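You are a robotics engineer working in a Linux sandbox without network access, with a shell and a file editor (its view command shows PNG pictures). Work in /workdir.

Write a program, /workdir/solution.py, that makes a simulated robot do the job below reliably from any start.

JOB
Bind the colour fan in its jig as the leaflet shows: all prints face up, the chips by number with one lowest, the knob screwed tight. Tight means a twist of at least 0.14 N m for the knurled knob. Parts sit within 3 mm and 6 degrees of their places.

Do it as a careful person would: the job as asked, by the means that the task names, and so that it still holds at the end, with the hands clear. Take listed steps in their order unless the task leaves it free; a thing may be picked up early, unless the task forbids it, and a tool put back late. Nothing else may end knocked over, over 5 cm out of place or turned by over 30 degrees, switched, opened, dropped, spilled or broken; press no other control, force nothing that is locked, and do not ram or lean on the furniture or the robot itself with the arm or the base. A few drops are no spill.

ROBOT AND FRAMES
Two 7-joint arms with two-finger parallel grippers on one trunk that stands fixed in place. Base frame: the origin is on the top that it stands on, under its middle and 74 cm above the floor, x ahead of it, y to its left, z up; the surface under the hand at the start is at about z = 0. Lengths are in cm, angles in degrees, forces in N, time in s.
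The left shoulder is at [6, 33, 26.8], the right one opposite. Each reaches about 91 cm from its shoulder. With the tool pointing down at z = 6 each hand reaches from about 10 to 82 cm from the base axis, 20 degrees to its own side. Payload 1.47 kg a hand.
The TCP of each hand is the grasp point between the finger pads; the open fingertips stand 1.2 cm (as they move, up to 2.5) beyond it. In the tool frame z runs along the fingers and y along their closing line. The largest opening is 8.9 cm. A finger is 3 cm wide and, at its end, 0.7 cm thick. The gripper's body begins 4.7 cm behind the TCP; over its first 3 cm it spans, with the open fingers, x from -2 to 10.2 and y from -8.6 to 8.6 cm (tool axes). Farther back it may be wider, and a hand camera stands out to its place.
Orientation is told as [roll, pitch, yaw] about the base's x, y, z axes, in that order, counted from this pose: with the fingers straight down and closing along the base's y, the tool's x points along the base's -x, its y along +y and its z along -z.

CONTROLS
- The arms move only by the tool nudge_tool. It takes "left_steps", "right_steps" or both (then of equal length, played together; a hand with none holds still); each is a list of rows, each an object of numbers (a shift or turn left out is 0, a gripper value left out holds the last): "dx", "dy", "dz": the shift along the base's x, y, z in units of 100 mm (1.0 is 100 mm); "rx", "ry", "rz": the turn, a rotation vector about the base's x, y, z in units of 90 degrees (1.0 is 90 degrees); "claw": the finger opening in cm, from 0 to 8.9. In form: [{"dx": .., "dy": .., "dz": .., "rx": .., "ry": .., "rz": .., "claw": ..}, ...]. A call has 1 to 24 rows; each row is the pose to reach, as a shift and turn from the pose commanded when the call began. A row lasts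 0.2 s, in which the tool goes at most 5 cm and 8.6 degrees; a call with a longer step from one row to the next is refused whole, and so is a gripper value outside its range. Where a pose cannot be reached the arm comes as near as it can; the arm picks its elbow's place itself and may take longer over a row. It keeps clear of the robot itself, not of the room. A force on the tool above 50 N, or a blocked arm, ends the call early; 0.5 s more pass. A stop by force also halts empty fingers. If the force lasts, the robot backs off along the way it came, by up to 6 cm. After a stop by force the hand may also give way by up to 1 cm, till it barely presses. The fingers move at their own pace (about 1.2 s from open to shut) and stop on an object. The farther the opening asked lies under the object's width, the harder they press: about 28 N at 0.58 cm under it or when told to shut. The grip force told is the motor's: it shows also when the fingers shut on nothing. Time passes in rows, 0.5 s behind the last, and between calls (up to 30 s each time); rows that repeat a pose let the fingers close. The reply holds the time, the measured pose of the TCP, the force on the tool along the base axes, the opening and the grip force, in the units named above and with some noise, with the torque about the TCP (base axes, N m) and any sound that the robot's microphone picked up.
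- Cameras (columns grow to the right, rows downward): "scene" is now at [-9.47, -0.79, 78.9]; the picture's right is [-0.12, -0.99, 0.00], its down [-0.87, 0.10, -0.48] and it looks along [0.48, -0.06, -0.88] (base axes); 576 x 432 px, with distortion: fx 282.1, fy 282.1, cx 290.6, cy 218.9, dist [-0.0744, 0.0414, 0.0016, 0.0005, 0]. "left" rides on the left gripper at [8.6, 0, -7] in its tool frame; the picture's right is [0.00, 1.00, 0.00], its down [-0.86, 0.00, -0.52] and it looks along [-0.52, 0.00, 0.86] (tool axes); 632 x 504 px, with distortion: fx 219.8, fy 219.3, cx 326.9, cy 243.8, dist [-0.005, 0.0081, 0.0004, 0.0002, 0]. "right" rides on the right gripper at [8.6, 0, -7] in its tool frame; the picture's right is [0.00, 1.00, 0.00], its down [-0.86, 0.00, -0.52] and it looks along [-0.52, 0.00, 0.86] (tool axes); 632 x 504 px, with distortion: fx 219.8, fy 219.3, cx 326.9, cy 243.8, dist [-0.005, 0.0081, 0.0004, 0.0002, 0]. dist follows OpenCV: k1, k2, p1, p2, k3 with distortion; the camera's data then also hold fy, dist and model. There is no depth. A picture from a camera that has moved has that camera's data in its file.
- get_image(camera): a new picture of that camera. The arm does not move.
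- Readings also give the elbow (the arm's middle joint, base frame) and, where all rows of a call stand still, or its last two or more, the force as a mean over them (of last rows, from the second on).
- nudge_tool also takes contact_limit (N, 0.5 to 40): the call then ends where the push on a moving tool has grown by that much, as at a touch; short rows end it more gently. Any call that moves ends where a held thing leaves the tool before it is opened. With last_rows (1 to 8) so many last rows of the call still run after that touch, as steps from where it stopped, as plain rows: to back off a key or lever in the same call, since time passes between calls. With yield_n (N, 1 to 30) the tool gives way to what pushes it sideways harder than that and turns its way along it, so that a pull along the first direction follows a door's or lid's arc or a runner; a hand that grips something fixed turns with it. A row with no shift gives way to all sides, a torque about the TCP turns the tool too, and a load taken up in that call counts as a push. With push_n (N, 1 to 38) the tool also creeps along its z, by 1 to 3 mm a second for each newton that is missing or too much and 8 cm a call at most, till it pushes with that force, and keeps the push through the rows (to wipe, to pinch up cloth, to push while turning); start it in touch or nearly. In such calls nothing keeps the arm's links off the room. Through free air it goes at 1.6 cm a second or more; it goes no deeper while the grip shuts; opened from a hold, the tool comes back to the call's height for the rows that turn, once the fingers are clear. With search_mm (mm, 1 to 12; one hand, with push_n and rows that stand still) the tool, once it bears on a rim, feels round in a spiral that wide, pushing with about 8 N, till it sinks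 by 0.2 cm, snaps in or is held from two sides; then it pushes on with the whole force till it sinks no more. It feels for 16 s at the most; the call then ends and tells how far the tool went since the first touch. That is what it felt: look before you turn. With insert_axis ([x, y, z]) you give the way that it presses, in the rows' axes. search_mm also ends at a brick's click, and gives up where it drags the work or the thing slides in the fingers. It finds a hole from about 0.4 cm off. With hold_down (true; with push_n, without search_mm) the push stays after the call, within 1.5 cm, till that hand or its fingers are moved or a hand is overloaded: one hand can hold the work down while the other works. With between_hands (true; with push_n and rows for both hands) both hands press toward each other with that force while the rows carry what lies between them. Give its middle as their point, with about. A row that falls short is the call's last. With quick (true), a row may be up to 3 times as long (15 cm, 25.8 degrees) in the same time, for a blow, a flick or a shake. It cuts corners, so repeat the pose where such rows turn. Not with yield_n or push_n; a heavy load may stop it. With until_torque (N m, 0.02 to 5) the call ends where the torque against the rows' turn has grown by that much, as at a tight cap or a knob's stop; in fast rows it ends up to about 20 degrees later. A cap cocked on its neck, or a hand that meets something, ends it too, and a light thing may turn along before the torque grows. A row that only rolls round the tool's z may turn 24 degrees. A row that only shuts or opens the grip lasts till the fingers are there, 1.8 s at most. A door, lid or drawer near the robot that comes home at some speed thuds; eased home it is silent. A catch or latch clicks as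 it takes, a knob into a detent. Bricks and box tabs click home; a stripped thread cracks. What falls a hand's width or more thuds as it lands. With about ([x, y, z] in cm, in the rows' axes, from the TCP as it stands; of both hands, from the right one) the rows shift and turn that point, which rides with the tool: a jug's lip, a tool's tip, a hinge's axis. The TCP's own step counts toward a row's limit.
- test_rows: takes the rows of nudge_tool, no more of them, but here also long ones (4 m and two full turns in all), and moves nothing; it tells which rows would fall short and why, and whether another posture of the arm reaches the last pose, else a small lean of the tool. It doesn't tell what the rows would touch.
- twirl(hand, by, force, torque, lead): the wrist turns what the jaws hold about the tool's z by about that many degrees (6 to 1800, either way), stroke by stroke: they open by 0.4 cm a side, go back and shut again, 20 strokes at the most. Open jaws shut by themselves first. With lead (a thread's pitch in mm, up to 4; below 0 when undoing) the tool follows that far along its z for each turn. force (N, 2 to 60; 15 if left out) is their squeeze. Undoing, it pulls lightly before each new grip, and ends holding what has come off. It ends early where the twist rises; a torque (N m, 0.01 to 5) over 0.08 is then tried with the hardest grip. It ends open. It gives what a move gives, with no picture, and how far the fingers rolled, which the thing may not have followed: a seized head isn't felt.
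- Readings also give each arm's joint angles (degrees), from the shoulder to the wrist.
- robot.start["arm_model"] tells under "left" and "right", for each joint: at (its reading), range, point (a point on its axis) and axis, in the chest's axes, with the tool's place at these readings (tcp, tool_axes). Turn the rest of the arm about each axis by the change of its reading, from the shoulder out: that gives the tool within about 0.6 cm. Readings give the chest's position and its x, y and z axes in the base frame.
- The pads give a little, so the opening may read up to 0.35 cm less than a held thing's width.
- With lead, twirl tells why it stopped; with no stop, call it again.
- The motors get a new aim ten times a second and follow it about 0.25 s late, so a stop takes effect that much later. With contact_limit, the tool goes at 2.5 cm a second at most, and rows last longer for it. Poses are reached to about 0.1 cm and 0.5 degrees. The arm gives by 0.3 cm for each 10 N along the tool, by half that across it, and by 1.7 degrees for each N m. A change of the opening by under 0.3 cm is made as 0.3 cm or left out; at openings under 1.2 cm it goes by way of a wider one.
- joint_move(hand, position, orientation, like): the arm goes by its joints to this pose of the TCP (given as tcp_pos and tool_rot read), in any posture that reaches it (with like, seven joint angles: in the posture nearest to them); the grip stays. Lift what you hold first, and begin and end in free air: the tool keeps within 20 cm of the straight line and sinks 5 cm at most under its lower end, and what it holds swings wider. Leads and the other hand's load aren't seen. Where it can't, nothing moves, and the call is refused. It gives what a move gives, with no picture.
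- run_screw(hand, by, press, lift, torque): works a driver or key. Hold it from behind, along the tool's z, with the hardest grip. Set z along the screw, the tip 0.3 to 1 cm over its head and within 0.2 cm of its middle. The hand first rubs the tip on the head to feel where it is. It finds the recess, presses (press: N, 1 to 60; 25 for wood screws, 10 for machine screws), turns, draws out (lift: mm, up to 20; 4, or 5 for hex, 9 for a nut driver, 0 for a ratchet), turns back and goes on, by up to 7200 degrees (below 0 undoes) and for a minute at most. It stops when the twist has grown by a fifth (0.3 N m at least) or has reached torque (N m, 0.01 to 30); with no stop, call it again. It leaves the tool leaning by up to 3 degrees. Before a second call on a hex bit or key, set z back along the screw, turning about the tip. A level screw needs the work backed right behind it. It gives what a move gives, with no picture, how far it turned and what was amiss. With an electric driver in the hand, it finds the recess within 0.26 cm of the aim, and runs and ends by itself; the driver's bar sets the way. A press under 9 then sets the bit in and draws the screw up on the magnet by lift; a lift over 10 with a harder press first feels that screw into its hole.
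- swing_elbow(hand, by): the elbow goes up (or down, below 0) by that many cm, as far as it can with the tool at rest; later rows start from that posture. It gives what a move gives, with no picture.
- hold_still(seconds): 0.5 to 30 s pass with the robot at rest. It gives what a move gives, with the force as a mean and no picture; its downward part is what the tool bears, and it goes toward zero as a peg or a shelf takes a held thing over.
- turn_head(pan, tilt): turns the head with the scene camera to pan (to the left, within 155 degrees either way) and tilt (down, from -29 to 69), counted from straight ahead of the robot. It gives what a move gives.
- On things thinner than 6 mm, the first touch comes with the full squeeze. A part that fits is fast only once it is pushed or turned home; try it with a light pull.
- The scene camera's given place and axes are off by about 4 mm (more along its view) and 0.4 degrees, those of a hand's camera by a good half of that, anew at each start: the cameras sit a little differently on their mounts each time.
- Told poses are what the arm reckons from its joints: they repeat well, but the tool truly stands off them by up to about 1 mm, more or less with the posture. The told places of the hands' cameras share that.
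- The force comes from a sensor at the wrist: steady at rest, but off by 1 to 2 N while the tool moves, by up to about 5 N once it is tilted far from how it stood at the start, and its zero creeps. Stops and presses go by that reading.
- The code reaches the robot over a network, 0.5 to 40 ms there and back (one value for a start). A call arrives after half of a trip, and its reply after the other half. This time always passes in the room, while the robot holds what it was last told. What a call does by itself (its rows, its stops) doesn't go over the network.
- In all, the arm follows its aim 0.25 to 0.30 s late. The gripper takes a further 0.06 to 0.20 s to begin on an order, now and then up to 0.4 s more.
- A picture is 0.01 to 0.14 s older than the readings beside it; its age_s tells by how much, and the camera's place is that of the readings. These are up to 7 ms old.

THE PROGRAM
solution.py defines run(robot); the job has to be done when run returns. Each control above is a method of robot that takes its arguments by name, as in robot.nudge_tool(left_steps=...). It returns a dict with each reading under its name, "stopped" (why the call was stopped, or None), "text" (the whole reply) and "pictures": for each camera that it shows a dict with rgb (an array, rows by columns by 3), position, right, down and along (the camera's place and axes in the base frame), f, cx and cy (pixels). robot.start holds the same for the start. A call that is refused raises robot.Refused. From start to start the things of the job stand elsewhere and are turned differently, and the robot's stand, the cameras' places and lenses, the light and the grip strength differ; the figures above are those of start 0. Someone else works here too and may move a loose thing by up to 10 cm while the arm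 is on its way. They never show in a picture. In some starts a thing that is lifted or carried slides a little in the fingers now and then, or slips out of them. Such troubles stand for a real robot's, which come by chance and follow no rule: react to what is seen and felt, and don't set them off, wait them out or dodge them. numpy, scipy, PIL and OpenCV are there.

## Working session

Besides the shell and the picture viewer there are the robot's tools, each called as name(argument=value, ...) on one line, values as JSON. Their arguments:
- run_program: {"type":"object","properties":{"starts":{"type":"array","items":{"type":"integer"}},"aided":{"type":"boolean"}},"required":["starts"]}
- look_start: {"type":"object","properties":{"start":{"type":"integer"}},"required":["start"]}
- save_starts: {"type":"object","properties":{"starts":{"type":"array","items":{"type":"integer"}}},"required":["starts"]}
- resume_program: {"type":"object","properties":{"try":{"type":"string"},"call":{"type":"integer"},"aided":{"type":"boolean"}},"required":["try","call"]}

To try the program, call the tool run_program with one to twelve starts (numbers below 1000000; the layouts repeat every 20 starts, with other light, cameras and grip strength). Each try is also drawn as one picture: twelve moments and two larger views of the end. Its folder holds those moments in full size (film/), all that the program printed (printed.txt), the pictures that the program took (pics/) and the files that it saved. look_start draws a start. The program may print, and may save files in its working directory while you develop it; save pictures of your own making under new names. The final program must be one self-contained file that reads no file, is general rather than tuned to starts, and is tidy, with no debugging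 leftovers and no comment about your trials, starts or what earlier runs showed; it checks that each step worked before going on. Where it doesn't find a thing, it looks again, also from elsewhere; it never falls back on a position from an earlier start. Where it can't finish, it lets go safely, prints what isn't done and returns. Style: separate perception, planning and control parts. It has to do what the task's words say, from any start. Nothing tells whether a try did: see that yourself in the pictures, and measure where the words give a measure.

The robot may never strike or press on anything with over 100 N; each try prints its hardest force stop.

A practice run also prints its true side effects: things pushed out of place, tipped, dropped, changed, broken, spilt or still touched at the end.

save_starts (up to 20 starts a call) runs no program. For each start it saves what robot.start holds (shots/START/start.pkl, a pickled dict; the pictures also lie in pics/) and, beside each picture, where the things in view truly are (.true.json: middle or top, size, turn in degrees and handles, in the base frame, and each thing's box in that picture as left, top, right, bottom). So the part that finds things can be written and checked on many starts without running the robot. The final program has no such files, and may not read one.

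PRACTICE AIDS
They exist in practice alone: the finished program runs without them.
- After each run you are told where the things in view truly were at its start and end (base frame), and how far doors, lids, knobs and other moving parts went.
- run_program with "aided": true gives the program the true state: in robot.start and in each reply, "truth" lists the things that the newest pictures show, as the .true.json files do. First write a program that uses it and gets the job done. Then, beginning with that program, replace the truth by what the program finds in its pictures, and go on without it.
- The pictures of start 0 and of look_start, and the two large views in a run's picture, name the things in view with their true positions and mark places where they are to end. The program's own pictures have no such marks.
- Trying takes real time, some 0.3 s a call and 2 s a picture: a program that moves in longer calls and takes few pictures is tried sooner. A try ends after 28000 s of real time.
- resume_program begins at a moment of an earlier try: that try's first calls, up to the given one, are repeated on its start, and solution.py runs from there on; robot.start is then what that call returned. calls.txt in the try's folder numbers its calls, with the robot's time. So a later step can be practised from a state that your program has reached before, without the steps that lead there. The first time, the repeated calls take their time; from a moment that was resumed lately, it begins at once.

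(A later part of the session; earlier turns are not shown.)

```bash
cd /workdir; cat src/30_parts.py src/35_knob.py
```

```text
# =============================================================================
# Perception: the jig and the parts
# =============================================================================

def blueness(colours):
    """Low for wood, brass and yellow; about one for white and steel."""
    return (colours[..., 2] + 2.0) / (colours[..., 0] + 2.0)


def coolness(colours):
    """A shade that sets steel and grey paint off from wood, however they gleam."""
    return 250 * np.clip(blueness(colours), 0.55, 1.1)


def wood_around(view, pose, radius):
    """Near one where a circle round a pose lies mostly on wood."""
    colours = view.colours(apply(pose, ring(radius)))
    red, green, blue = colours.T
    wooden = (red > green) & (green > blue) & (blueness(colours) > 0.25) & (blueness(colours) < 0.93)
    return ramp(wooden.sum() / max(len(wooden), 8), 0.4, 0.7)


def ring(radius, z=0.0, count=16):
    return Outline.arc(0, 0, z, radius, 0, count).points


def ramp(value, low, high):
    return float(np.clip((value - low) / (high - low), 0, 1))


def correlation(a, b):
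    a, b = a - a.mean(), b - b.mean()
    return float((a * b).sum() / max(np.linalg.norm(a) * np.linalg.norm(b), 1e-6))


def best_of(fits):
    return max(fits, key=lambda fit: fit[1], default=(None, 0.0))


def snapped(height, rests, reach):
    """The height of a known surface if one is close, else the height as measured."""
    rest = min(rests, key=lambda rest: abs(rest - height))
    return rest if abs(rest - height) < reach else height


class Jig:
    """Pose: on the table under the middle of the plate, x toward the guides."""

    name = "jig"
    outline = (Outline.rectangle(-7.5, 7.5, -5.5, 5.5, PLATE_TOP, 1.0, (30, 22))
               + Outline.line((3.6, -2.65), (4.85, -2.65), GUIDE_TOP, 5.0, 4)
               + Outline.line((4.85, 2.65), (3.6, 2.65), GUIDE_TOP, 5.0, 4))
    bed = (Outline.line((-3.0, -1.21), (5.2, -1.21), BED_TOP, 1.0, 14)
           + Outline.line((5.2, 1.21), (-3.0, 1.21), BED_TOP, 1.0, 14)
           + Outline.line((-5.2, -1.32), (-3.4, -1.32), BED_TOP, 1.0, 6)
           + Outline.line((-3.4, 1.32), (-5.2, 1.32), BED_TOP, 1.0, 6))
    empty = (outline + bed + Outline.line((5.22, -1.1), (5.22, 1.1), BED_TOP, 1.0, 6)
             + Outline.line((-5.52, 1.2), (-5.52, -1.2), BED_TOP, 1.0, 6))
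    mouth = bed + Outline.line((-3.37, 0.8), (-3.37, -0.8), BED_TOP, 0.5, 10)
    pattern = Pattern(17.5, 13.5, 0.4, WOOD, [(patch(-7.5, 7.5, -5.5, 5.5), PLATE_BLUE)], coolness)

    def guides_shown(self, view, pose):
        """Whether yellow stands where the guides should."""
        for side in (-1, 1):
            colours = view.colours(apply(pose, box((3.7, 4.2, 4.7), side * np.array([1.8, 2.3, 2.8]), (4, 5, 6))))
            if ((blueness(colours) < 0.62) & (colours[:, 1] > 0.75 * colours[:, 0])).sum() < 4:
                return False
        return True

    def fit(self, views, pose, doubt=0.3, tries=6):
        return fit_pose(views, self.outline, pose, (doubt, doubt, 0, 0, 0, 5 * doubt), tries=tries, enough=0.8)

    def calibrate(self, views, pose):
        """From views of the empty jig: the correction of the camera's pose, the jig's pose and the quality."""
        def predict(values, view):
            return self.empty.seen(view, pose @ level(*values[6:8], 0, values[8]), view.told @ offset(values[:6]))
        values = None
        for count in range(1, len(views) + 1):
            values, quality = fit_edges(views[:count], predict, (0.2,) * 3 + (0.3,) * 3 + (0.4, 0.4, 1.0),
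                                        (9, 6, 4, 3, 2), values)
        return offset(values[:6]), pose @ level(*values[6:8], 0, values[8]), quality

    def aim(self, view, pose):
        """The pose by the mouth of the pocket, in a picture that also shows the post over it."""
        return fit_pose([view], self.mouth, pose, (0.08, 0.08, 0, 0, 0, 0.2), (2.5, 2, 2))[0]

    def find(self, view):
        found = []
        for guess in self.pattern.search(view, PLATE_TOP, range(0, 180, 4), 4):
            for turn in (0, 180):
                pose, quality = self.fit([view], raised(guess, 0) @ level(0, 0, 0, turn))
                if self.guides_shown(view, pose):
                    found.append((pose, quality))
        return found


class Part:
    """A part that is found by its outline and told by its colour.

    A kind of part gives `bare`, points that show its own colour, and `beside`, groups of points just
    off its sides. A dropped one lies near `attitude` (roll, pitch, yaw), by `scatter` (shifts, turns).
    `base` is the height of its pose over its underside.
    """

    sure, likely = 0.65, 0.45
    attitude, level_within = (0, 0, 0), 8.0

    def strangeness(self, tones):
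        """How far tones are from the part's own, light and shade allowed for."""
        gaps = tones - tone(self.colour)
        light = gaps.mean(-1)
        return np.linalg.norm(gaps - light[..., None], axis=-1) + 0.4 * np.maximum(np.abs(light + 0.15) - 0.45, 0)

    def contrast(self, view, places, turns):
        """For many poses: how well a patch of the part's shape and colour stands out there."""
        pixels = view.project(places[:, None] + np.vstack([self.bare, *self.beside]) @ turns.transpose(0, 2, 1))
        tones, count = view.sample(pixels, view.tones), len(self.bare)
        own = tones[:, :count].mean(1)
        alike = np.where(view.shows(pixels), 1 / (1 + np.sum((tones - own[:, None]) ** 2, -1) / 0.05), 0.6)
        sides = 1.05 - alike[:, count:].reshape(len(own), len(self.beside), -1).mean(-1)
        return alike[:, :count].mean(1) * sides.prod(1) ** 0.6 / (1 + (self.strangeness(own) / 0.25) ** 2)

    def contrast_at(self, view, pose):
        return self.contrast(view, pose[None, :3, 3], pose[None, :3, :3])[0]

    def sightings(self, views, pose):
        """Rough poses around an expected one at which the part stands out in all pictures."""
        def poses(values):
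            angles = values[:, 3:] + self.attitude + (0, 0, heading(pose))
            return np.r_[pose[:2, 3], 2.4] + values[:, :3], Rotation.from_euler("xyz", angles, degrees=True).as_matrix()
        best = evolve(lambda values: sum(self.contrast(view, *poses(values)) for view in views), self.scatter, 6)
        return list(map(frame, *poses(np.array(best))))

    def survey(self, views, pose):
        """The pose by pictures from several sides, however the part lies near where it was expected."""
        fits = [self.settle(views, pose)]
        if fits[0][1] < 0.72:
            found = [guess for rest in self.rests for guess, quality in self.find(views[-1], rest)
                     if quality > self.likely]
            fits += [self.settle(views, guess) for guess in found + self.sightings(views, pose)]
        return best_of(fits)

    def bedded(self, views, pose, rests):
        """A nearly level pose made level, on the surface close beneath it."""
        if tilt(pose) > self.level_within:
            return pose
        height = snapped(pose[2, 3] - self.base, rests, self.snap_within) + self.base
        return self.refit(views, level(*pose[:2, 3], height, heading(pose)))[0]


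class Strip(Part):
    """A chip or a cover. Pose: in the middle of the printed face, x away from the hole."""

    CELL = 0.15
    rests, sure, likely = (RAIL_TOP, RACK_TOP, TABLE_TOP), 0.6, 0.4
    look_height, level_within, snap_within = 13.0, 2.5, 0.14
    scatter = 3.5, 3.5, 2.0, 40, 14, 45
    body = (Outline.line((-4.1, -1.8), (5.1, -1.8), 0, 0.24, 16) + Outline.line((5.1, 1.8), (-4.1, 1.8), 0, 0.24, 16)
            + Outline.line((5.5, -1.4), (5.5, 1.4), 0, 0.24, 8) + Outline.line((-5.5, 0.6), (-5.5, -0.6), 0, 0.24, 3)
            + Outline.arc(-4.1, 0.4, 0, 1.4, 0.24, 6, 90, 180) + Outline.arc(-4.1, -0.4, 0, 1.4, 0.24, 6, 180, 270)
            + Outline.arc(5.1, -1.4, 0, 0.4, 0.24, 2, 270, 360) + Outline.arc(5.1, 1.4, 0, 0.4, 0.24, 2, 0, 90)
            + Outline.arc(STRIP_HOLE_X, 0, 0, HOLE_WIDTH / 2, 0.24, 12, 360, 0))
    inside = np.vstack([box((-4.2, -3, -1.5, 0, 1.5), (-1.3, 1.3), (0,)), box((-5, -2, 0.8), (0,), (0,))])
    beside = [*(box((-3.8, -2, -0.2, 1.6), (y,), (0,)) for y in (-2.35, 2.35)), box((-6.1, 6.1), (-0.6, 0.6), (0,))]

    def __init__(self, name, thickness, colour, layers=(), outline=body, ink=None, ink_corner=None):
        """`ink` is the print in cells, from `ink_corner` toward -x (rows) and -y (columns)."""
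        def face(x, y):
            return patch(-4.1, 5.5, -1.8, 1.8)(x, y) | (np.hypot(x + 4.1, np.maximum(abs(y) - 0.4, 0)) < 1.4)
        self.name, self.base, self.ink, self.ink_corner = name, thickness, ink, ink_corner
        self.colour = np.array(colour, float)
        self.outline = outline.grown(EDGE_BLOOM)
        self.hull = box((-5.5, 5.5), (-1.8, 1.8), (-thickness, 0))
        self.bare = np.array([point for point in self.inside if not any(shape(*point[:2]) for shape, _ in layers)])
        self.pattern = Pattern(12.4, 5.0, 0.3, WOOD,
                               [(face, colour), (disc(HOLE_WIDTH, STRIP_HOLE_X), (60, 48, 36)), *layers])
        self.back = self if ink is None else Strip(name, thickness, colour)
        self.rivals = []

    @classmethod
    def in_order(cls):
        """Back cover, chips 1 to 12 and title cover."""
        rows = [row.split() for row in NUMBERS.split("\n") if row]
        label, stripe = (2.1, 5.1, -1.5, 1.5), (-2.65, 4.95, 0.55, 1.45)
        chips = []
        for k, colour in enumerate(CHIP_COLOURS):
            cells = [[".+#".index(cell) / 2 for cell in row[k % 6]] for row in rows[k // 6 * 12:k // 6 * 12 + 12]]
            half = 0.45 if k < 9 else 0.75
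            layers = [(patch(*label), PAPER), (patch(3.15, 4.9, -half, half), (105, 105, 105))]
            outline = cls.body if min(colour) > 200 else cls.body + Outline.rectangle(*label, 0, 0, (8, 8))
            chips.append(cls(f"chip {k + 1}", CHIP_THICKNESS, colour, layers, outline,
                             np.pad(cells, ((1, 0), (2, 2))), (5.025, 1.125)))
        for chip in chips:
            chip.rivals = chips
        title = cls("title cover", COVER_THICKNESS, CREAM, [(patch(*stripe), STRIPE_GREEN)],
                    cls.body + Outline.rectangle(*stripe, 0, 0, (10, 3)),
                    np.pad(np.ones((50, 6)), ((3, 2), (1, 4))), (5.3, 1.53))
        return [cls("back cover", COVER_THICKNESS, INK), *chips, title]

    def overturned(self, pose):
        """The pose of the other face."""
        return pose @ frame((0, 0, -self.base), spin(x=180))

    def likeness(self, view, pose, play=0):
        """How well the face agrees with this strip's print, from 0 to 1."""
        if self.ink is None:
            return self.plainness(view, pose)
        xs, ys = (first - self.CELL * np.arange(-play, count + play)
                  for first, count in zip(self.ink_corner, self.ink.shape))
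        face, seen = view.flatten(pose, xs, ys)
        if seen.mean() < 0.7:
            return 0.0
        corner, along, across = view.project(apply(pose, [(4, 0, 0), (4 + self.CELL, 0, 0), (4, self.CELL, 0)]))
        blur = [0.8 / max(np.linalg.norm(step - corner), 0.2) for step in (across, along)]
        ink = cv2.GaussianBlur(self.ink, (0, 0), sigmaX=blur[0], sigmaY=blur[1], borderType=cv2.BORDER_REPLICATE)
        windows = [np.s_[i:i + ink.shape[0], j:j + ink.shape[1]] for i, j in np.ndindex(2 * play + 1, 2 * play + 1)]
        lightness = face[..., 0] if self.rivals else 2 * face[..., 0] - 1.7 * face[..., 1]
        return max(0.0, *(correlation(ink[seen[w]], -lightness[w][seen[w]]) for w in windows))

    def plainness(self, view, pose):
        """Near one for a face of the strip's colour without print."""
        face, seen = view.flatten(pose, np.arange(-3.0, 5.1, 0.15), np.arange(-1.3, 1.31, 0.15))
        if seen.mean() < 0.6:
            return 0.0
        tones = tone(face * WOOD[1] / view.brightness)
        printed = (tones - cv2.GaussianBlur(tones, (0, 0), 4))[seen].std()
        return ramp(printed, 0.13, 0.07) * ramp(np.percentile(self.strangeness(tones[seen]), 20), 0.4, 0.18)

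    def colour_gap(self, view, pose):
        """How far a chip's colour, taken against its white label, is from this chip's; gleam and shade allowed for."""
        body = view.colours(apply(pose, self.bare))
        label = view.colours(apply(pose, box((3.4, 4.0, 4.6), (-1.2, 1.2), (0,))))
        if len(body) < 4 or len(label) < 2:
            return 0.0
        dullest = np.median(body[np.argsort(body.min(-1))[:4]], 0) / (np.median(label, 0) + 1)
        own = self.colour / PAPER
        return min(np.linalg.norm(own + gleam * (1 - own) - dullest / light) + 0.2 * gleam + 0.08 * abs(np.log(light))
                   for gleam, light in product((0, 0.15, 0.3, 0.45), np.geomspace(0.4, 1.8, 14)))

    def fit(self, views, pose, spread, tries=1):
        """The quality is low if the last picture does not show the strip's print."""
        def judge(fitted):
            return ramp(self.likeness(views[-1], fitted), 0.2, 0.85)
        return fit_pose(views, self.outline, pose, spread, tries=tries, judge=judge)

    def identify(self, views, pose, spread, tries=1):
        """A fit that tries a plain face both ways round, and tells a chip from the others."""
        turns = (0, 180) if self.ink is None else (0,)
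        pose, quality = best_of(self.fit(views, pose @ level(0, 0, 0, turn), spread, tries) for turn in turns)
        if self.rivals:
            scores = {chip: chip.likeness(views[-1], pose, 1) - 0.5 * chip.colour_gap(views[-1], pose)
                      for chip in self.rivals}
            quality *= ramp(scores[self] - max(scores.values()), -0.06, -0.01)
        return pose, quality

    def find(self, view, rest):
        return [self.identify([view], guess, (0.2, 0.15, 0, 0, 0, 2), 3)
                for guess in self.pattern.search(view, rest + self.base, range(0, 360, 5), 4)]

    def settle(self, views, pose):
        """Fits either face. A plain one has to stand out, as little else tells it from other things."""
        if sum(view.facing(pose) for view in views) < 0:
            pose = self.overturned(pose)
        views = sorted((view for view in views if view.facing(pose) > 0.2), key=lambda view: view.facing(pose))
        if not views:
            return pose, 0.0
        spread = 0.3, 0.2, 0.25, 6, 3, 3
        fits = [self.identify(views, pose, spread, 6)] if self.ink is not None else []
        if best_of(fits)[1] < self.sure:
            plain, quality = self.back.identify(views, pose, spread, 6)
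            quality *= ramp(max(self.contrast_at(view, plain) for view in views), 0.2, 0.5)
            if self.ink is None:
                return plain, quality
            fits += [(self.overturned(plain), quality ** 1.5), self.identify(views, plain, spread, 3)]
        return best_of(fits)

    def refit(self, views, pose):
        if pose[2, 2] < 0:
            other, quality = self.back.refit(views, self.overturned(pose))
            return self.overturned(other), quality
        return self.identify(views, pose, (0.2, 0.25, 0, 0, 0, 2), 10)

    def in_hand(self, view, pose):
        fitted = self.fit([view], pose, (0.1, 0.04, 0.05, 0.5, 1, 0.4), 3)
        if fitted[1] < 0.8:
            return best_of([fitted, self.fit([view], pose, (0.6, 0.05, 0.3, 1, 6, 0.5), 24)])
        return fitted

    def seated(self, views, pose):
        return self.identify(views, pose, (0.08, 0.05, 0.08, 0.5, 1, 0.5), 4)


class SmallPart(Part):
    """A part whose outline alone might be taken for something else."""

    snap_within = 0.3

    def judged(self, views, pose, spread, tries):
        pose, quality = self.fit(views, pose, spread, tries)
        return pose, quality * max(self.likeness(view, pose) for view in views)

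    def settle(self, views, pose):
        return self.judged(views, pose, (0.15, 0.15, 0.25, 4, 4, 6), 6)

    def refit(self, views, pose):
        spread = np.where(np.abs(pose[2, :3]) < 0.7, 0.15, 0)
        return self.judged(views, pose, (*spread, *np.where(spread, 0, 4)), 4)

    def seated(self, views, pose):
        return self.judged(views, pose, (0.08, 0.08, 0.05, 1, 1, 2), 3)


class Washer(SmallPart):
    """Pose: in the middle of the upper face."""

    name, colour, base = "washer", PAPER, WASHER_THICKNESS
    rests = WASHER_REST, RACK_TOP, TABLE_TOP
    look_height = 8.0
    scatter = 3.5, 3.5, 2.0, 20, 20, 1
    outline = (Outline.arc(0, 0, 0, WASHER_WIDTH / 2, WASHER_THICKNESS, 24)
               + Outline.arc(0, 0, 0, HOLE_WIDTH / 2, WASHER_THICKNESS, 12, 360, 0))
    hull = np.vstack([ring(WASHER_WIDTH / 2, z) for z in (-WASHER_THICKNESS, 0)])
    bare, beside = ring(0.78, count=8), [*np.split(ring(1.5, -0.2, 12), 3), ring(0.1, count=4)]
    pattern = Pattern(3.4, 3.4, 0.15, WOOD, [(disc(WASHER_WIDTH), PAPER), (disc(HOLE_WIDTH), WOOD)])

    def likeness(self, view, pose):
        """How clearly a white ring stands out from what is around it."""
        face, around = (view.colours(apply(pose, ring(radius))) for radius in (0.82, 1.5))
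        if min(len(face), len(around)) < 8:
            return 0.0
        brighter = np.percentile(face.min(-1), 20) / np.percentile(around.min(-1), 65)
        return ramp(brighter, 1.0, 1.3) * ramp(np.median(face.min(-1) / face.max(-1)), 0.5, 0.7)

    def fit(self, views, pose, spread, tries=1):
        return fit_pose(views, self.outline, pose, np.r_[spread[:5], 0], (4, 3, 2, 2), tries)

    def find(self, view, rest):
        fits = [self.judged([view], guess, (0.2, 0.2, 0, 0, 0, 0), 1)
                for guess in self.pattern.search(view, rest + WASHER_THICKNESS, [0], 6)]
        return [(pose, quality * wood_around(view, pose, 1.5)) for pose, quality in fits]

    def in_hand(self, view, pose):
        return self.fit([view], pose, (0.15, 0.03, 0.05, 0.5, 1, 2), 4)


class Post(SmallPart):
    """Pose: under the middle of the head, z along the shank."""

    name, colour, base = "post", STEEL, 0.0
    rests = RACK_TOP, TABLE_TOP
    look_height = 11.0
    attitude, scatter = (93, 0, 0), (4.0, 4.0, 1.0, 10, 1, 120)
    outline = (Outline.rectangle(-0.8, 0.8, -0.8, 0.8, POST_HEAD_HEIGHT, POST_HEAD_HEIGHT, (7, 7)).with_feet()
               + Outline.flanks(1.2, 4.2, POST_WIDTH / 2, 5) + Outline.flanks(4.65, 5.2, 0.28, 3)
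               + Outline.arc(0, 0, POST_LENGTH, 0.2, 0, 6))
    hull = np.vstack([box((-0.8, 0.8), (-0.8, 0.8), (0, POST_HEAD_HEIGHT)), ring(0.25, POST_LENGTH, 4)])
    bare = np.vstack([box((0,), (0,), np.linspace(1.2, 5.1, 7)), box((-0.55, 0.55), (0,), (0.2,))])
    beside = [*(box((x,), (0,), (2, 3, 4, 5)) for x in (-0.8, 0.8)),
              np.array([(0, 0, 6.3), (0, 0, -1.2), (-1.4, 0, 0.2), (1.4, 0, 0.2)])]
    pattern = Pattern(3.2, 3.2, 0.15, WOOD, [(patch(-0.8, 0.8, -0.8, 0.8), STEEL)], coolness)

    def contrast(self, view, places, turns):
        """The shank's sides are where the camera sees them."""
        axes = turns[..., 2]
        across = unit(np.cross(axes, places - view.eye))
        return super().contrast(view, places, np.stack([across, np.cross(axes, across), axes], -1))

    def likeness(self, view, pose):
        return ramp(self.contrast_at(view, pose), 0.03, 0.08)

    def steel_on_wood(self, view, pose):
        """How clearly steel shows at the head and at the tip, with wood around the head."""
        head = view.colours(apply(pose, box((-0.6, 0.6), (-0.6, 0.6), (POST_HEAD_HEIGHT,))))
        tip = view.colours(apply(pose, np.outer(np.linspace(4.6, 5.4, 5), UP)))
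        around = view.colours(apply(pose, ring(1.7)))
        if len(head) < 2 or len(tip) < 3 or len(around) < 6:
            return 0.0
        ground = np.percentile(blueness(around), 60)
        return (ramp(np.median(blueness(head)) / ground, 1.0, 1.2) * ramp(np.median(blueness(tip)) / ground, 1.0, 1.2)
                * wood_around(view, pose, 1.7))

    def fit(self, views, pose, spread, tries=1):
        return fit_pose(views, self.outline, pose, spread, (4, 3, 2, 2), tries, enough=0.8)

    def find(self, view, rest):
        fits = [self.fit([view], raised(guess, rest), (0.15, 0.15, 0, 0, 0, 8), 3)
                for guess in self.pattern.search(view, rest + POST_HEAD_HEIGHT, range(0, 90, 15), 12)]
        return [(pose, quality * self.steel_on_wood(view, pose)) for pose, quality in fits]

    def in_hand(self, view, pose):
        """The two edges of the head's wall lie close together, so the search keeps near each guess."""
        return fit_pose([view], self.outline, pose, (0.12, 0.03, 0.03, 0.5, 1.5, 2), (2, 2, 1.5), 8, enough=0.85)


class Knob:
    """Pose: in the middle of the knob, z toward its closed top. It is told by its silhouette."""

    name, base = "knob", KNOB_HEIGHT / 2
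    rests, sure, likely = (RACK_TOP, TABLE_TOP), 0.65, 0.45
    look_height = 7.5
    hull = np.vstack([ring(radius, z, 28) for radius, z in
                      ((1.12, -KNOB_HEIGHT / 2), (1.21, -0.5), (1.21, 0.46), (1.13, 0.6), (0.9, KNOB_HEIGHT / 2))])
    bearings = ring(1.0, count=32)[:, :2]

    def silhouette(self, view, pose):
        """The bearings in which the blob near a pose shows its own edge, and how far it reaches in them."""
        centre = view.project(pose[:3, 3])
        size = KNOB_WIDTH * view.focal[0] / np.linalg.norm(pose[:3, 3] - view.eye)
        near = [blob for blob in view.brass if np.linalg.norm(blob.mean(0) - centre) < size]
        blob = max(near, key=len, default=np.zeros((1, 2)))
        tips = blob[(blob @ self.bearings.T).argmax(0)]
        own = view.shows(tips + 2.5 * self.bearings) & bool(near)
        return self.bearings[own], np.sum(tips * self.bearings, -1)[own] + 0.2

    def fit(self, views, pose, spread):
        """Refines a pose by a shift (base axes) and a tilt; the quality is low if the shapes differ."""
        silhouettes = [self.silhouette(view, pose) for view in views]
        if min(len(bearings) for bearings, _ in silhouettes) < 8:
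            return pose, 0.0
        # A shift or a swelling of a whole silhouette tells less than its shape does.
        common = [np.c_[bearings, np.ones(len(bearings))] for bearings, _ in silhouettes]
        weights = [np.eye(len(modes)) - 0.8 * modes @ np.linalg.pinv(modes) for modes in common]

        def moved(values):
            return shifted(pose, values[:3]) @ frame(axes=spin(*values[3:]))

        def misses(values):
            points = apply(moved(values), self.hull)
            return np.concatenate([weight @ ((view.project(points) @ bearings.T).max(0) - reach)
                                   for view, (bearings, reach), weight in zip(views, silhouettes, weights)])
        spread = np.array(spread, float)
        values = least_squares(lambda v: np.r_[misses(v), 0.4 * v / spread], np.zeros(5), x_scale=spread,
                               loss="soft_l1", f_scale=0.7, max_nfev=15).x
        pixel = np.mean([np.linalg.norm(pose[:3, 3] - view.eye) / view.focal[0] for view in views])
        return moved(values), ramp(np.abs(misses(values)).mean() * pixel, 0.13, 0.0)

    def hollowness(self, views, pose):
        """How clearly the hole shows in the lower face (above 0) or fails to (below 0)."""
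        votes = 0.0
        for view in views:
            face = self.fit([view], pose, (0.3, 0.3, 0.3, 1, 1))[0] @ frame((0, 0, -KNOB_HEIGHT / 2))
            facing = -view.facing(face)
            hole, rim = (np.log(view.colours(apply(face, np.vstack([ring(radius) for radius in radii])))[:, 1] + 3)
                         for radii in ((0.12, 0.25, 0.38), (0.75,)))
            if facing > 0.3 and len(hole) > 30 and len(rim) > 10:
                darkness = np.percentile(rim, 20) - np.percentile(hole, 10) + 0.6 * hole.std()
                votes += facing * np.clip((darkness - 0.21) / 0.1, -1, 1)
        return votes

    def orient(self, views, pose):
        """The pose with the axis that the silhouettes tell, and the top at the end without a hole."""
        axes = [spin(z=bearing) @ spin(y=slope) for slope, step in ((5, 360), (45, 90), (85, 60))
                for bearing in range(0, 180 if slope > 80 else 360, step)]
        fits = [self.fit(views, frame(pose[:3, 3], axis), (0.5, 0.5, 0.5, 40, 40)) for axis in axes]
        best, quality = best_of(fits)
        ends = best, best @ frame(axes=spin(x=180))
        return max(ends, key=lambda end: self.hollowness(views, end) + 0.2 * end[:3, 2] @ pose[:3, 2]), quality

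    def find(self, view, rest):
        found = []
        for blob in view.brass:
            centre = view.on_plane(blob.mean(0), rest + KNOB_HEIGHT / 2)
            radius = np.linalg.norm(view.project(apply(frame(centre), self.hull)) - blob.mean(0), axis=-1).max()
            if 0.3 < cv2.contourArea(blob.astype(np.float32)) / (np.pi * radius ** 2) < 1.3:
                found.append(self.orient([view], frame(centre)))
        return found

    def survey(self, views, pose):
        """The pose by pictures from several sides."""
        fits = [self.orient(views, pose)]
        if fits[0][1] < self.sure:
            fits += [self.orient(views, guess) for guess, _ in self.find(views[-1], RACK_TOP)]
        return best_of(fits)

    def bedded(self, views, pose, rests):
        """A pose set on the surface close beneath it, and made level if it nearly is."""
        if tilt(pose) < 10:
            pose = frame(pose[:3, 3])
        underside = lowest(pose, self.hull)
        return shifted(pose, UP * (snapped(underside, rests, 0.4) - underside))

    def refit(self, views, pose):
        doubt = 0.1 if tilt(pose) < 1 else 6
        return self.fit(views, pose, (0.3, 0.3, 0.01, doubt, doubt))

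    def in_hand(self, view, pose):
        return self.fit([view], pose, (0.2, 0.2, 0.02, 0.5, 0.5))

    def seated(self, views, pose):
        return self.fit(views, pose, (0.05, 0.05, 0.3, 0.5, 0.5))
```

```bash
cd /workdir; cat src/50_arm.py src/55_plan.py src/70_hand.py
```

```text
# =============================================================================
# Planning: postures, paths and grasps
# =============================================================================

class Arm:
    """The kinematics of one arm."""

    def __init__(self, model, chest):
        self.rest = np.array(model["at"], float)
        self.limits = np.array(model["range"], float)
        self.points = apply(chest, model["point"])
        self.axes = unit(np.array(model["axis"]) @ chest[:3, :3].T)
        u, _, vt = np.linalg.svd(np.array(model["tool_axes"]).T)
        self.tool = chest @ frame(model["tcp"], u @ vt)
        self.shoulder = self.points[0]

    def chain(self, angles):
        """The tool's pose, and a point and the direction of each joint's axis."""
        moved, points, axes = np.eye(4), [], []
        for point, axis, change in zip(self.points, self.axes, angles - self.rest):
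            points.append(apply(moved, point))
            axes.append(moved[:3, :3] @ axis)
            turn = spin(*(axis * change))
            moved = moved @ frame(point - turn @ point, turn)
        return moved @ self.tool, np.array(points), np.array(axes)

    def approach(self, angles, pose, rounds, free=slice(None)):
        """The least change of the free joints that brings the tool to a pose, and the miss."""
        angles = np.array(angles, float)
        for _ in range(rounds):
            tool, points, axes = self.chain(angles)
            miss = np.r_[pose[:3, 3] - tool[:3, 3], 20 * np.radians(turn_between(tool, pose))]
            slopes = np.r_[np.cross(axes, tool[:3, 3] - points).T, 20 * axes.T][:, free]
            step = np.degrees(slopes.T @ np.linalg.solve(slopes @ slopes.T + 0.05 * np.eye(6), miss))
            angles[free] += step * min(1.0, 25 / max(np.abs(step).max(), 1e-6))
        return angles, distance(self.chain(angles)[0], pose)

    def twist(self, pose):
        """How far the camera's side of the tool is turned from straight out."""
        return wrapped(heading(pose) - bearing(pose[:3, 3] - self.shoulder))

    def posture(self, pose, swivel=0.0):
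        """Joint angles for a pose with the elbow up, or None."""
        sense = self.axes[0, 2]
        seed = [sense * bearing(pose[:3, 3] - self.shoulder), -10, swivel, 130, 0, 55, -sense * self.twist(pose)]
        angles, miss = self.approach(seed, pose, 9, [0, 1, 3, 4, 5, 6])
        angles[6] = wrapped(angles[6])
        return angles if miss < 0.2 else None

    def follow(self, angles, poses):
        """The postures that the arm takes along a path of poses, or None."""
        postures = []
        for pose in poses:
            angles, miss = self.approach(angles, pose, 2)
            if miss > 0.5:
                return None
            postures.append(angles)
        return postures

    def slack(self, angles):
        """The degrees left to the nearest joint limit."""
        return float(min((angles - self.limits[:, 0]).min(), (self.limits[:, 1] - angles).min()))

    def left_extent(self, angles):
        """How far to the left the arm's housings reach."""
        _, points, axes = self.chain(angles)
        caps = [points[k, 1] + max(0, 14.3 * axes[k, 1]) + 4.4 * np.sqrt(1 - axes[k, 1] ** 2) for k in (1, 3)]
        return max(*caps, points[6, 1] + 6)


def path_through(start, waypoints, stride, swing):
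    """Poses along straight legs, at most `stride` cm and `swing` degrees apart."""
    poses = []
    for goal in waypoints:
        count = max(distance(start, goal) / stride, np.linalg.norm(turn_between(start, goal)) / swing)
        count = max(int(np.ceil(count - 1e-6)), 1)
        poses += [between(start, goal, (k + 1) / count) for k in range(count)]
        start = goal
    return poses


def lattice(*spans, step=1.0):
    return box(*(np.linspace(low, high, int(np.ceil(abs(high - low) / step)) + 1) for low, high in spans))


class Room:
    """What stands in the way of the grippers, and the ways that keep clear of it."""

    def __init__(self, jig):
        self.jig = jig
        self.stack_top = BED_TOP
        self.post_top = BED_TOP

    def add(self, step):
        """Notes that a part is in its place."""
        self.post_top = POST_TOP
        if isinstance(step, StripStep):
            self.stack_top = step.seat + step.part.base

    def blocks(self):
        """Boxes as (frame, lowest corner, highest corner), with their margins."""
        leaflet = self.jig @ frame((LEAFLET_X, 0, 0), spin(y=30))
        return [(self.jig, (3.35, -2.9, 0), (5.1, 2.9, GUIDE_TOP + 0.3)),
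                (self.jig, (-7.5, -5.5, -1), (7.5, 5.5, PLATE_TOP - 0.35)),
                (self.jig, (-5.8, -1.8, 0), (5.3, 1.8, self.stack_top - 0.15)),
                (self.jig, (POCKET_X - 0.6, -0.6, 0), (POCKET_X + 0.6, 0.6, self.post_top)),
                (leaflet, (-1.5, -21.5, -2), (12, 25, 32))]

    def is_clear(self, tool, opening):
        half, tip = opening / 2, fingertip_depth(opening)
        finger = np.vstack([lattice((-1.5, 1.5), (half, half + 0.7), (tip - 3.7, tip)),
                            lattice((-1.5, 1.5), (half + 0.2, half + 2.6), (tip - 5.4, tip - 3.3))])
        body = apply(tool, np.vstack([lattice((-2, 3.75), (-half - 4.2, half + 4.2), (-7.7, -4.7)),
                                      lattice((3.75, 10.5), (-2.5, 2.5), (-10.5, -4.7)),
                                      lattice((-4, 4), (-5, 5), (-26, -8), step=2.0)]))
        points = np.vstack([body, apply(tool, finger), apply(tool, finger * (1, -1, 1))])
        return body[:, 2].min() > RAIL_TOP + 0.8 and np.hypot(*body.T[:2]).min() > TRUNK_RADIUS and not any(
            ((local > low) & (local < high)).all(-1).any()
            for pose, low, high in self.blocks() for local in [apply(inverse(pose), points)])

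    def way(self, arm, start, goal, load, opening):
        """Up, across and down: round the leaflet, and turning the way that does not wind up the wrist.

        `load` lists the corners of what is carried, in the tool frame.
        """
        height = CARRY_HEIGHT + max(pose[2, 3] - lowest(pose, load) for pose in (start, goal))
        first, last = aloft(start, height), aloft(goal, height)
        middle = between(first, last, 0.5)
        if abs(wrapped(arm.twist(middle) - (arm.twist(first) + arm.twist(last)) / 2)) > 90:
            middle = frame(middle[:3, 3], spin(z=180) @ middle[:3, :3])
        for bow in (0, 4, 8, 12):
            way = [first, shifted(middle, -bow * self.jig[:3, 0]), last, goal]
            if all(self.is_clear(pose, opening) for pose in path_through(first, way[1:3], 4.0, 15.0)):
                break
        return way

    def allows(self, arm, angles, waypoints, opening):
        """Whether the arm can go from a posture straight through the waypoints."""
        poses = path_through(arm.chain(angles)[0], waypoints, 4.0, 15.0)
        postures = arm.follow(angles, poses)
        return (postures is not None
                and all(arm.slack(q) > JOINT_SLACK and arm.left_extent(q) < LEFT_LIMIT for q in postures)
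                and all(self.is_clear(pose, opening) for pose in poses))

    def posture_for(self, arm, waypoints, opening):
        """A posture at travel height from which the arm can go through the waypoints, or None."""
        if all(self.is_clear(pose, opening) for pose in waypoints):
            for swivel in (30, 15, 45) if arm.shoulder[1] > 0 else (0, -25):
                angles = arm.posture(aloft(waypoints[0]), swivel)
                if angles is not None and self.allows(arm, angles, waypoints, opening):
                    return angles
        return None

    def swing_is_clear(self, arm, start, end, opening):
        return all(self.is_clear(arm.chain(angles)[0], opening) for angles in np.linspace(start, end, 16)[1:-1])

    def rests(self, part, pose):
        """The heights of what may be under a part."""
        x, y, _ = apply(inverse(self.jig), pose[:3, 3])
        return (PLATE_TOP, POCKET_FLOOR, self.stack_top) if abs(x) < 7.5 and abs(y) < 5.5 else part.rests

    def spots(self):
        """Places between the jig and the leaflet where a part may be put down, with x toward the hand's camera."""
        return [self.jig @ level(12.5, y, 0, yaw) for y in (0, -3, 3) for yaw in (90, -90, 60, -60, 120, -120, 0, 180)]

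    def perches(self):
        """Places where a strip lies across the stack."""
        return [self.jig @ level(x, 0, self.stack_top, yaw) for x in (-0.2, -1.0, -1.7) for yaw in (90, -90)]

    def escapes(self, pose):
        """Shifts that may drag a part free: along the jig if it lies beside it, else down its slope."""
        x, y, _ = apply(inverse(self.jig), pose[:3, 3])
        ahead, outward = self.jig[:3, 0], self.jig[:3, 1] * np.sign(y)
        shifts = [6 * ahead] * bool(x < 10) + [-6 * ahead] * bool(x > -5) + [-3 * outward, 2.5 * outward]
        downhill = pose[:3, 2] * np.sign(pose[2, 2]) * (1, 1, 0)
        if np.linalg.norm(downhill) > 0.15:
            shifts.insert(2 if abs(x) < 9 and abs(y) < 9 else 0, 3 * unit(downhill))
        return shifts


def aloft(pose, height=TRAVEL_HEIGHT):
    return raised(pose, max(pose[2, 3], height))


def pinch(point, yaw=0.0, lean=0.0):
    """The tool's pose with the fingertips' middle over a point and their lowest corner level with it."""
    axes = tool_axes(yaw, lean)
    return frame(point + UP * PAD_WIDTH / 2 * abs(np.sin(np.radians(lean))) - PAD_TIP * axes[:, 2], axes)


def fingertip_height(tool):
    return lowest(tool, box((-PAD_WIDTH / 2, PAD_WIDTH / 2), (0,), (PAD_TIP,)))


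def yaws_near(yaw, step):
    return [yaw + turn for turn in sorted(range(step - 180, 181, step), key=abs)]


def rolled(choices, by):
    """The choices with the first few moved to the end, so that each attempt begins with another."""
    choices = list(choices)
    by %= max(len(choices), 1)
    return choices[by:] + choices[:by]


class Step:
    """How one part is taken and where it goes.

    `seat` is the height of the part's underside in the jig and `entry` that of the first thing it has
    to pass on its way down. `probes` are the shifts with which it is offered, one after the other.
    `drops_home` tells whether it is well placed even if it has fallen there.
    """

    x, entry, drops_home = POCKET_X, POST_TOP, True
    probes = 0.2 * np.array([(0, 0), (0, 0), (1, 0), (-1, 0), (0, 1), (0, -1)])

    def __init__(self, part, width, seat):
        self.part, self.width, self.seat = part, width, seat
        self.opening = width + 1.5

    def place(self, jig, underside):
        return jig @ level(self.x, 0, underside + self.part.base)

    def is_home(self, jig, pose):
        miss = inverse(self.place(jig, self.seat)) @ pose
        return np.linalg.norm(miss[:2, 3]) < 0.35 and abs(miss[2, 3]) < 0.3 and tilt(miss) < 5

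    def grasps(self, pose, attempt):
        """Pairs of the part's pose and the tool's pose in it, fit to put it in its place; the best first."""
        for yaw in rolled((0, 90, -45, 45, -90, 180, 135, -135), attempt) if tilt(pose) < 12 else ():
            yield level(*pose[:3, 3], yaw), pinch((0, 0, self.reach - self.part.base))

    def turns(self, pose, room):
        """Ways to make the part lie better: the tool's pose to take it, its lean to let it go, and spots for that."""
        return ()

    def transfers(self, pose, room, attempt):
        """Pairs of tool poses, to take the part by one of its turns and to let it go."""
        for take, lean, spots in rolled(self.turns(pose, room), attempt):
            for spot in spots:
                leave = frame(axes=tool_axes(heading(spot), lean))
                part = leave @ inverse(take) @ pose
                underside = min(lowest(part, self.part.hull), fingertip_height(leave))
                yield take, shifted(leave, spot[:3, 3] - (*part[:2, 3], underside))

    def presses(self, pose):
        """Poses of the shut fingers that bear on the part, as low as they may come when they drag it."""
        corners = apply(pose, self.part.hull)
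        for yaw in yaws_near(0, 90):
            yield pinch(np.r_[corners.mean(0)[:2], corners[:, 2].min() + 0.3], yaw)


class StripStep(Step):
    x = STRIP_X

    def __init__(self, strip, seat):
        super().__init__(strip, STRIP_WIDTH, seat)

    def is_home(self, jig, pose):
        return super().is_home(jig, pose) and abs(wrapped(heading(pose) - heading(jig))) < 5

    def grips(self, face, stations, leans):
        """Grips across a strip, in the frame of its upper face, that keep the lower finger off the ground.

        A leaning hand needs room under the strip. Higher than the rails, another strip may lie right
        beneath it, which the fingers have to leave out.
        """
        slope, ground = abs(face[2, 1]), lowest(face, self.part.hull)
        for along, turn, lean in product(stations, (0, 180), leans):
            edge = lowest(face, box((along,), (-1.8, 1.8), (-self.part.base,)))
            has_room = edge > min(ground + 0.4, RAIL_TOP - 0.2)
            if slope < 0.7 and edge - 1.45 * slope > min(ground, RAIL_TOP) - 0.25 and (has_room or not lean):
                dip = min(0.35 + 0.02 * abs(lean), 0.68) if lean or edge < RAIL_TOP + 0.05 else 0.2
                yield pinch((along, 0, -self.part.base - dip), turn, lean), lean

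    def grasps(self, pose, attempt):
        if pose[2, 2] > 0:
            for grip, _ in self.grips(pose, rolled((0.5, -0.7, 1.7), attempt), (0, 12, 20, 28, -15)):
                yield pose, grip

    def turns(self, pose, room):
        """A strip is moved to a free spot. One that is face down is stood on its end past upright, to fall over;
        to make room for that grip, it is laid across the stack."""
        face, spots = pose, room.spots()
        if pose[2, 2] < 0:
            face, spots = self.part.overturned(pose), room.perches()
            for along in (3.6, -3.6):
                for grip, _ in self.grips(face, (along,), (-55,)):
                    if grip[0, 2] * along < 0:
                        yield face @ grip, 55, [spot @ level(-3.6, 0, 0) for spot in room.spots()]
        for grip, lean in self.grips(face, (0, 2, -2, 3.5, -3.5), (0, -20, 20)):
            yield face @ grip, lean, spots

    def presses(self, pose):
        """On the middle of its face, or nearer to its upper edge the more steeply it stands."""
        across = unit(np.cross(UP, pose[:3, 0]))
        best = STRIP_WIDTH / 2 * pose[2, 1] * pose[:3, 1] @ across
        middle = np.r_[pose[:2, 3], lowest(pose, self.part.hull) + self.part.base]
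        for aside, turn in product(sorted(np.arange(-1.2, 1.3, 0.3), key=lambda y: abs(y - best)), (90, -90, 0, 180)):
            yield pinch(middle + aside * across, heading(pose) + turn)


class PostStep(Step):
    entry, drops_home = BED_TOP, False
    probes = 0.1 * np.array([(0, 0), (0, 0), (1, 0), (-1, 0), (0, 1), (0, -1), (1, 1), (-1, -1), (1, -1), (-1, 1),
                             (2, 0), (-2, 0)])

    def __init__(self):
        super().__init__(Post(), POST_WIDTH, POCKET_FLOOR)
        self.opening = 3.0

    def grasps(self, pose, attempt):
        yaws = rolled(yaws_near(wrapped(heading(pose), 90), 90), attempt) if tilt(pose) < 10 else ()
        for lean, yaw in product((0, 15), yaws):
            yield level(*pose[:3, 3], yaw), pinch((0, 0, 2.5), 0, lean)

    def turns(self, pose, room):
        """A fallen post is stood on its head if the hand can lean toward its tip, else moved to a free spot."""
        slope, tip = tilt(pose), bearing(pose[:3, 2])
        points = [apply(pose, (0, 0, along)) - 0.5 * UP for along in (3.4, 2.8, 4.0)]
        for point in points:
            yield pinch(point, tip, 23), max(23 - slope, -64), room.spots()
            yield pinch(point, tip + 180, -0.6 * slope), min(0.4 * slope, 34), room.spots()
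        for point, yaw in product(points, (tip, tip + 180)):
            yield pinch(point, yaw), 0, room.spots()


class WasherStep(Step):
    reach = -0.1

    def __init__(self, seat):
        super().__init__(Washer(), WASHER_WIDTH, seat)


class KnobStep(Step):
    reach, drops_home = 0.25, False

    def __init__(self, seat):
        super().__init__(Knob(), KNOB_WIDTH, seat)

    def turns(self, pose, room):
        """The hand takes the knob leaning one way and lets it go leaning the other; it then tips onto
        the nearest face. One that lies upside down comes to lie on its side first."""
        slope = tilt(pose)
        lean, aside = (22, -0.2) if slope > 135 else (12, 0.95)
        for yaw in yaws_near(0, 30) if slope > 168 else [bearing(pose[:3, 2])]:
            tips = np.r_[pose[:2, 3], lowest(pose, self.part.hull) + 0.15] + spin(z=yaw) @ (aside, 0, 0)
            yield pinch(tips, yaw, lean), max(lean - slope, -58), room.spots()


def assembly_steps():
    steps, height = [PostStep()], BED_TOP
    for strip in Strip.in_order():
        steps.append(StripStep(strip, height))
        height += strip.base
    return steps + [WasherStep(height), KnobStep(height + WASHER_THICKNESS)]


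# =============================================================================
# Control: one hand
# =============================================================================

class Mishap(Exception):
    """Something went wrong that another attempt may set right."""


class Miss(Mishap):
    """The fingers did not get hold of a part."""


class Unfinished(Exception):
    """The job cannot be finished."""


class Hand:
    """An arm with its gripper and camera. `readings` is shared and always the newest.

    `held` is the pose of the held part in the tool frame, `jig` the jig's pose as this arm finds it.
    """

    def __init__(self, robot, side, readings):
        self.robot, self.side, self.readings = robot, side, readings
        chest = frame(readings["chest position"], np.array(readings["chest axes"]).T)
        self.arm = Arm(readings["arm_model"][side], chest)
        self.camera = inverse(self.pose) @ View(readings["pictures"][side]).told
        self.mount = np.eye(4)
        self.jig = self.held = self.held_width = self.taken_at = None

    def read(self, name):
        return np.array(self.readings[f"{self.side}_{name}"], float)

    @property
    def pose(self):
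        turn = Rotation.from_euler("xyz", self.read("tool_rot"), degrees=True).as_matrix()
        return frame(self.read("tcp_pos"), turn @ TOOL_DOWN)

    @property
    def opening(self):
        return float(self.read("finger_gap"))

    @property
    def angles(self):
        return self.read("joint angles")

    def call(self, control, **arguments):
        try:
            reply = getattr(self.robot, control)(**arguments)
        except self.robot.Refused as refusal:
            raise Mishap(f"the {self.side} arm refused a move ({refusal})") from refusal
        self.readings.update(reply)
        return reply

    def look(self):
        view = View(self.robot.get_image(camera=self.side)["pictures"][self.side], self.mount)
        return view.ride_on(view.told @ inverse(self.camera), self.opening)

    def move(self, *waypoints, stride=3.5, **options):
        """Goes straight through the waypoints; returns why it was stopped, or None."""
        poses = path_through(self.pose, waypoints, stride, 8.0)
        poses.append(poses[-1])
        for first in range(0, len(poses), 24):
            start = self.pose
            rows = [dict(zip(("dx", "dy", "dz", "rx", "ry", "rz"),
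                             np.r_[(pose[:3, 3] - start[:3, 3]) / 10, turn_between(start, pose) / 90].tolist()))
                    for pose in poses[first:first + 24]]
            stopped = self.call("nudge_tool", **{f"{self.side}_steps": rows}, **options)["stopped"]
            if self.held is not None and not self.holds():
                raise Mishap("it slipped out of the fingers")
            if stopped:
                return stopped
        return None

    def is_at(self, pose, within):
        return distance(self.pose, pose) < within and np.linalg.norm(turn_between(self.pose, pose)) < 6 * within

    def go(self, *waypoints):
        """A move through free air."""
        if all(self.is_at(pose, 0.15) for pose in waypoints):
            return
        for way in (waypoints, waypoints[-1:]):
            if self.move(*way):
                raise Mishap(f"the {self.side} hand was stopped on its way")
            if self.is_at(waypoints[-1], 0.5):
                return
        raise Mishap(f"the {self.side} hand fell short of its place")

    def press(self, *waypoints, stride=0.12, force=3):
        """A slow move that ends at a touch; tells whether it did."""
        return bool(self.move(*waypoints, stride=stride, contact_limit=force))

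    def swing_to(self, pose, angles):
        """Goes by the joints to a pose, in the posture given."""
        if self.is_at(pose, 0.5) and np.abs(self.angles - angles).max() < 5:
            return
        turn = Rotation.from_matrix(pose[:3, :3] @ TOOL_DOWN).as_euler("xyz", degrees=True)
        if self.call("joint_move", hand=self.side, position=pose[:3, 3].tolist(),
                     orientation=turn.tolist(), like=angles.tolist())["stopped"]:
            raise Mishap(f"the {self.side} arm was stopped on its way")

    def set_opening(self, opening):
        if abs(opening - self.opening) > 0.15:
            self.call("nudge_tool", **{f"{self.side}_steps": [{"claw": float(opening)}, {}]})

    def grip(self, pose, width):
        """Shuts on the part at a pose, which the fingers centre between them."""
        self.set_opening(width - 0.45 if width > 1.5 else 0.0)
        self.held_width, self.taken_at = width, pose
        if not self.holds():
            self.set_opening(max(self.opening, width) + 1.2)
            raise Miss("the fingers did not get hold of it")
        self.held = inverse(self.pose) @ pose
        self.held[1, 3] = 0.0

    def holds(self):
        return abs(self.opening - self.held_width) < 0.25 and self.read("finger_force") > 3

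    def release(self, opening):
        self.held = None
        self.set_opening(opening)
```

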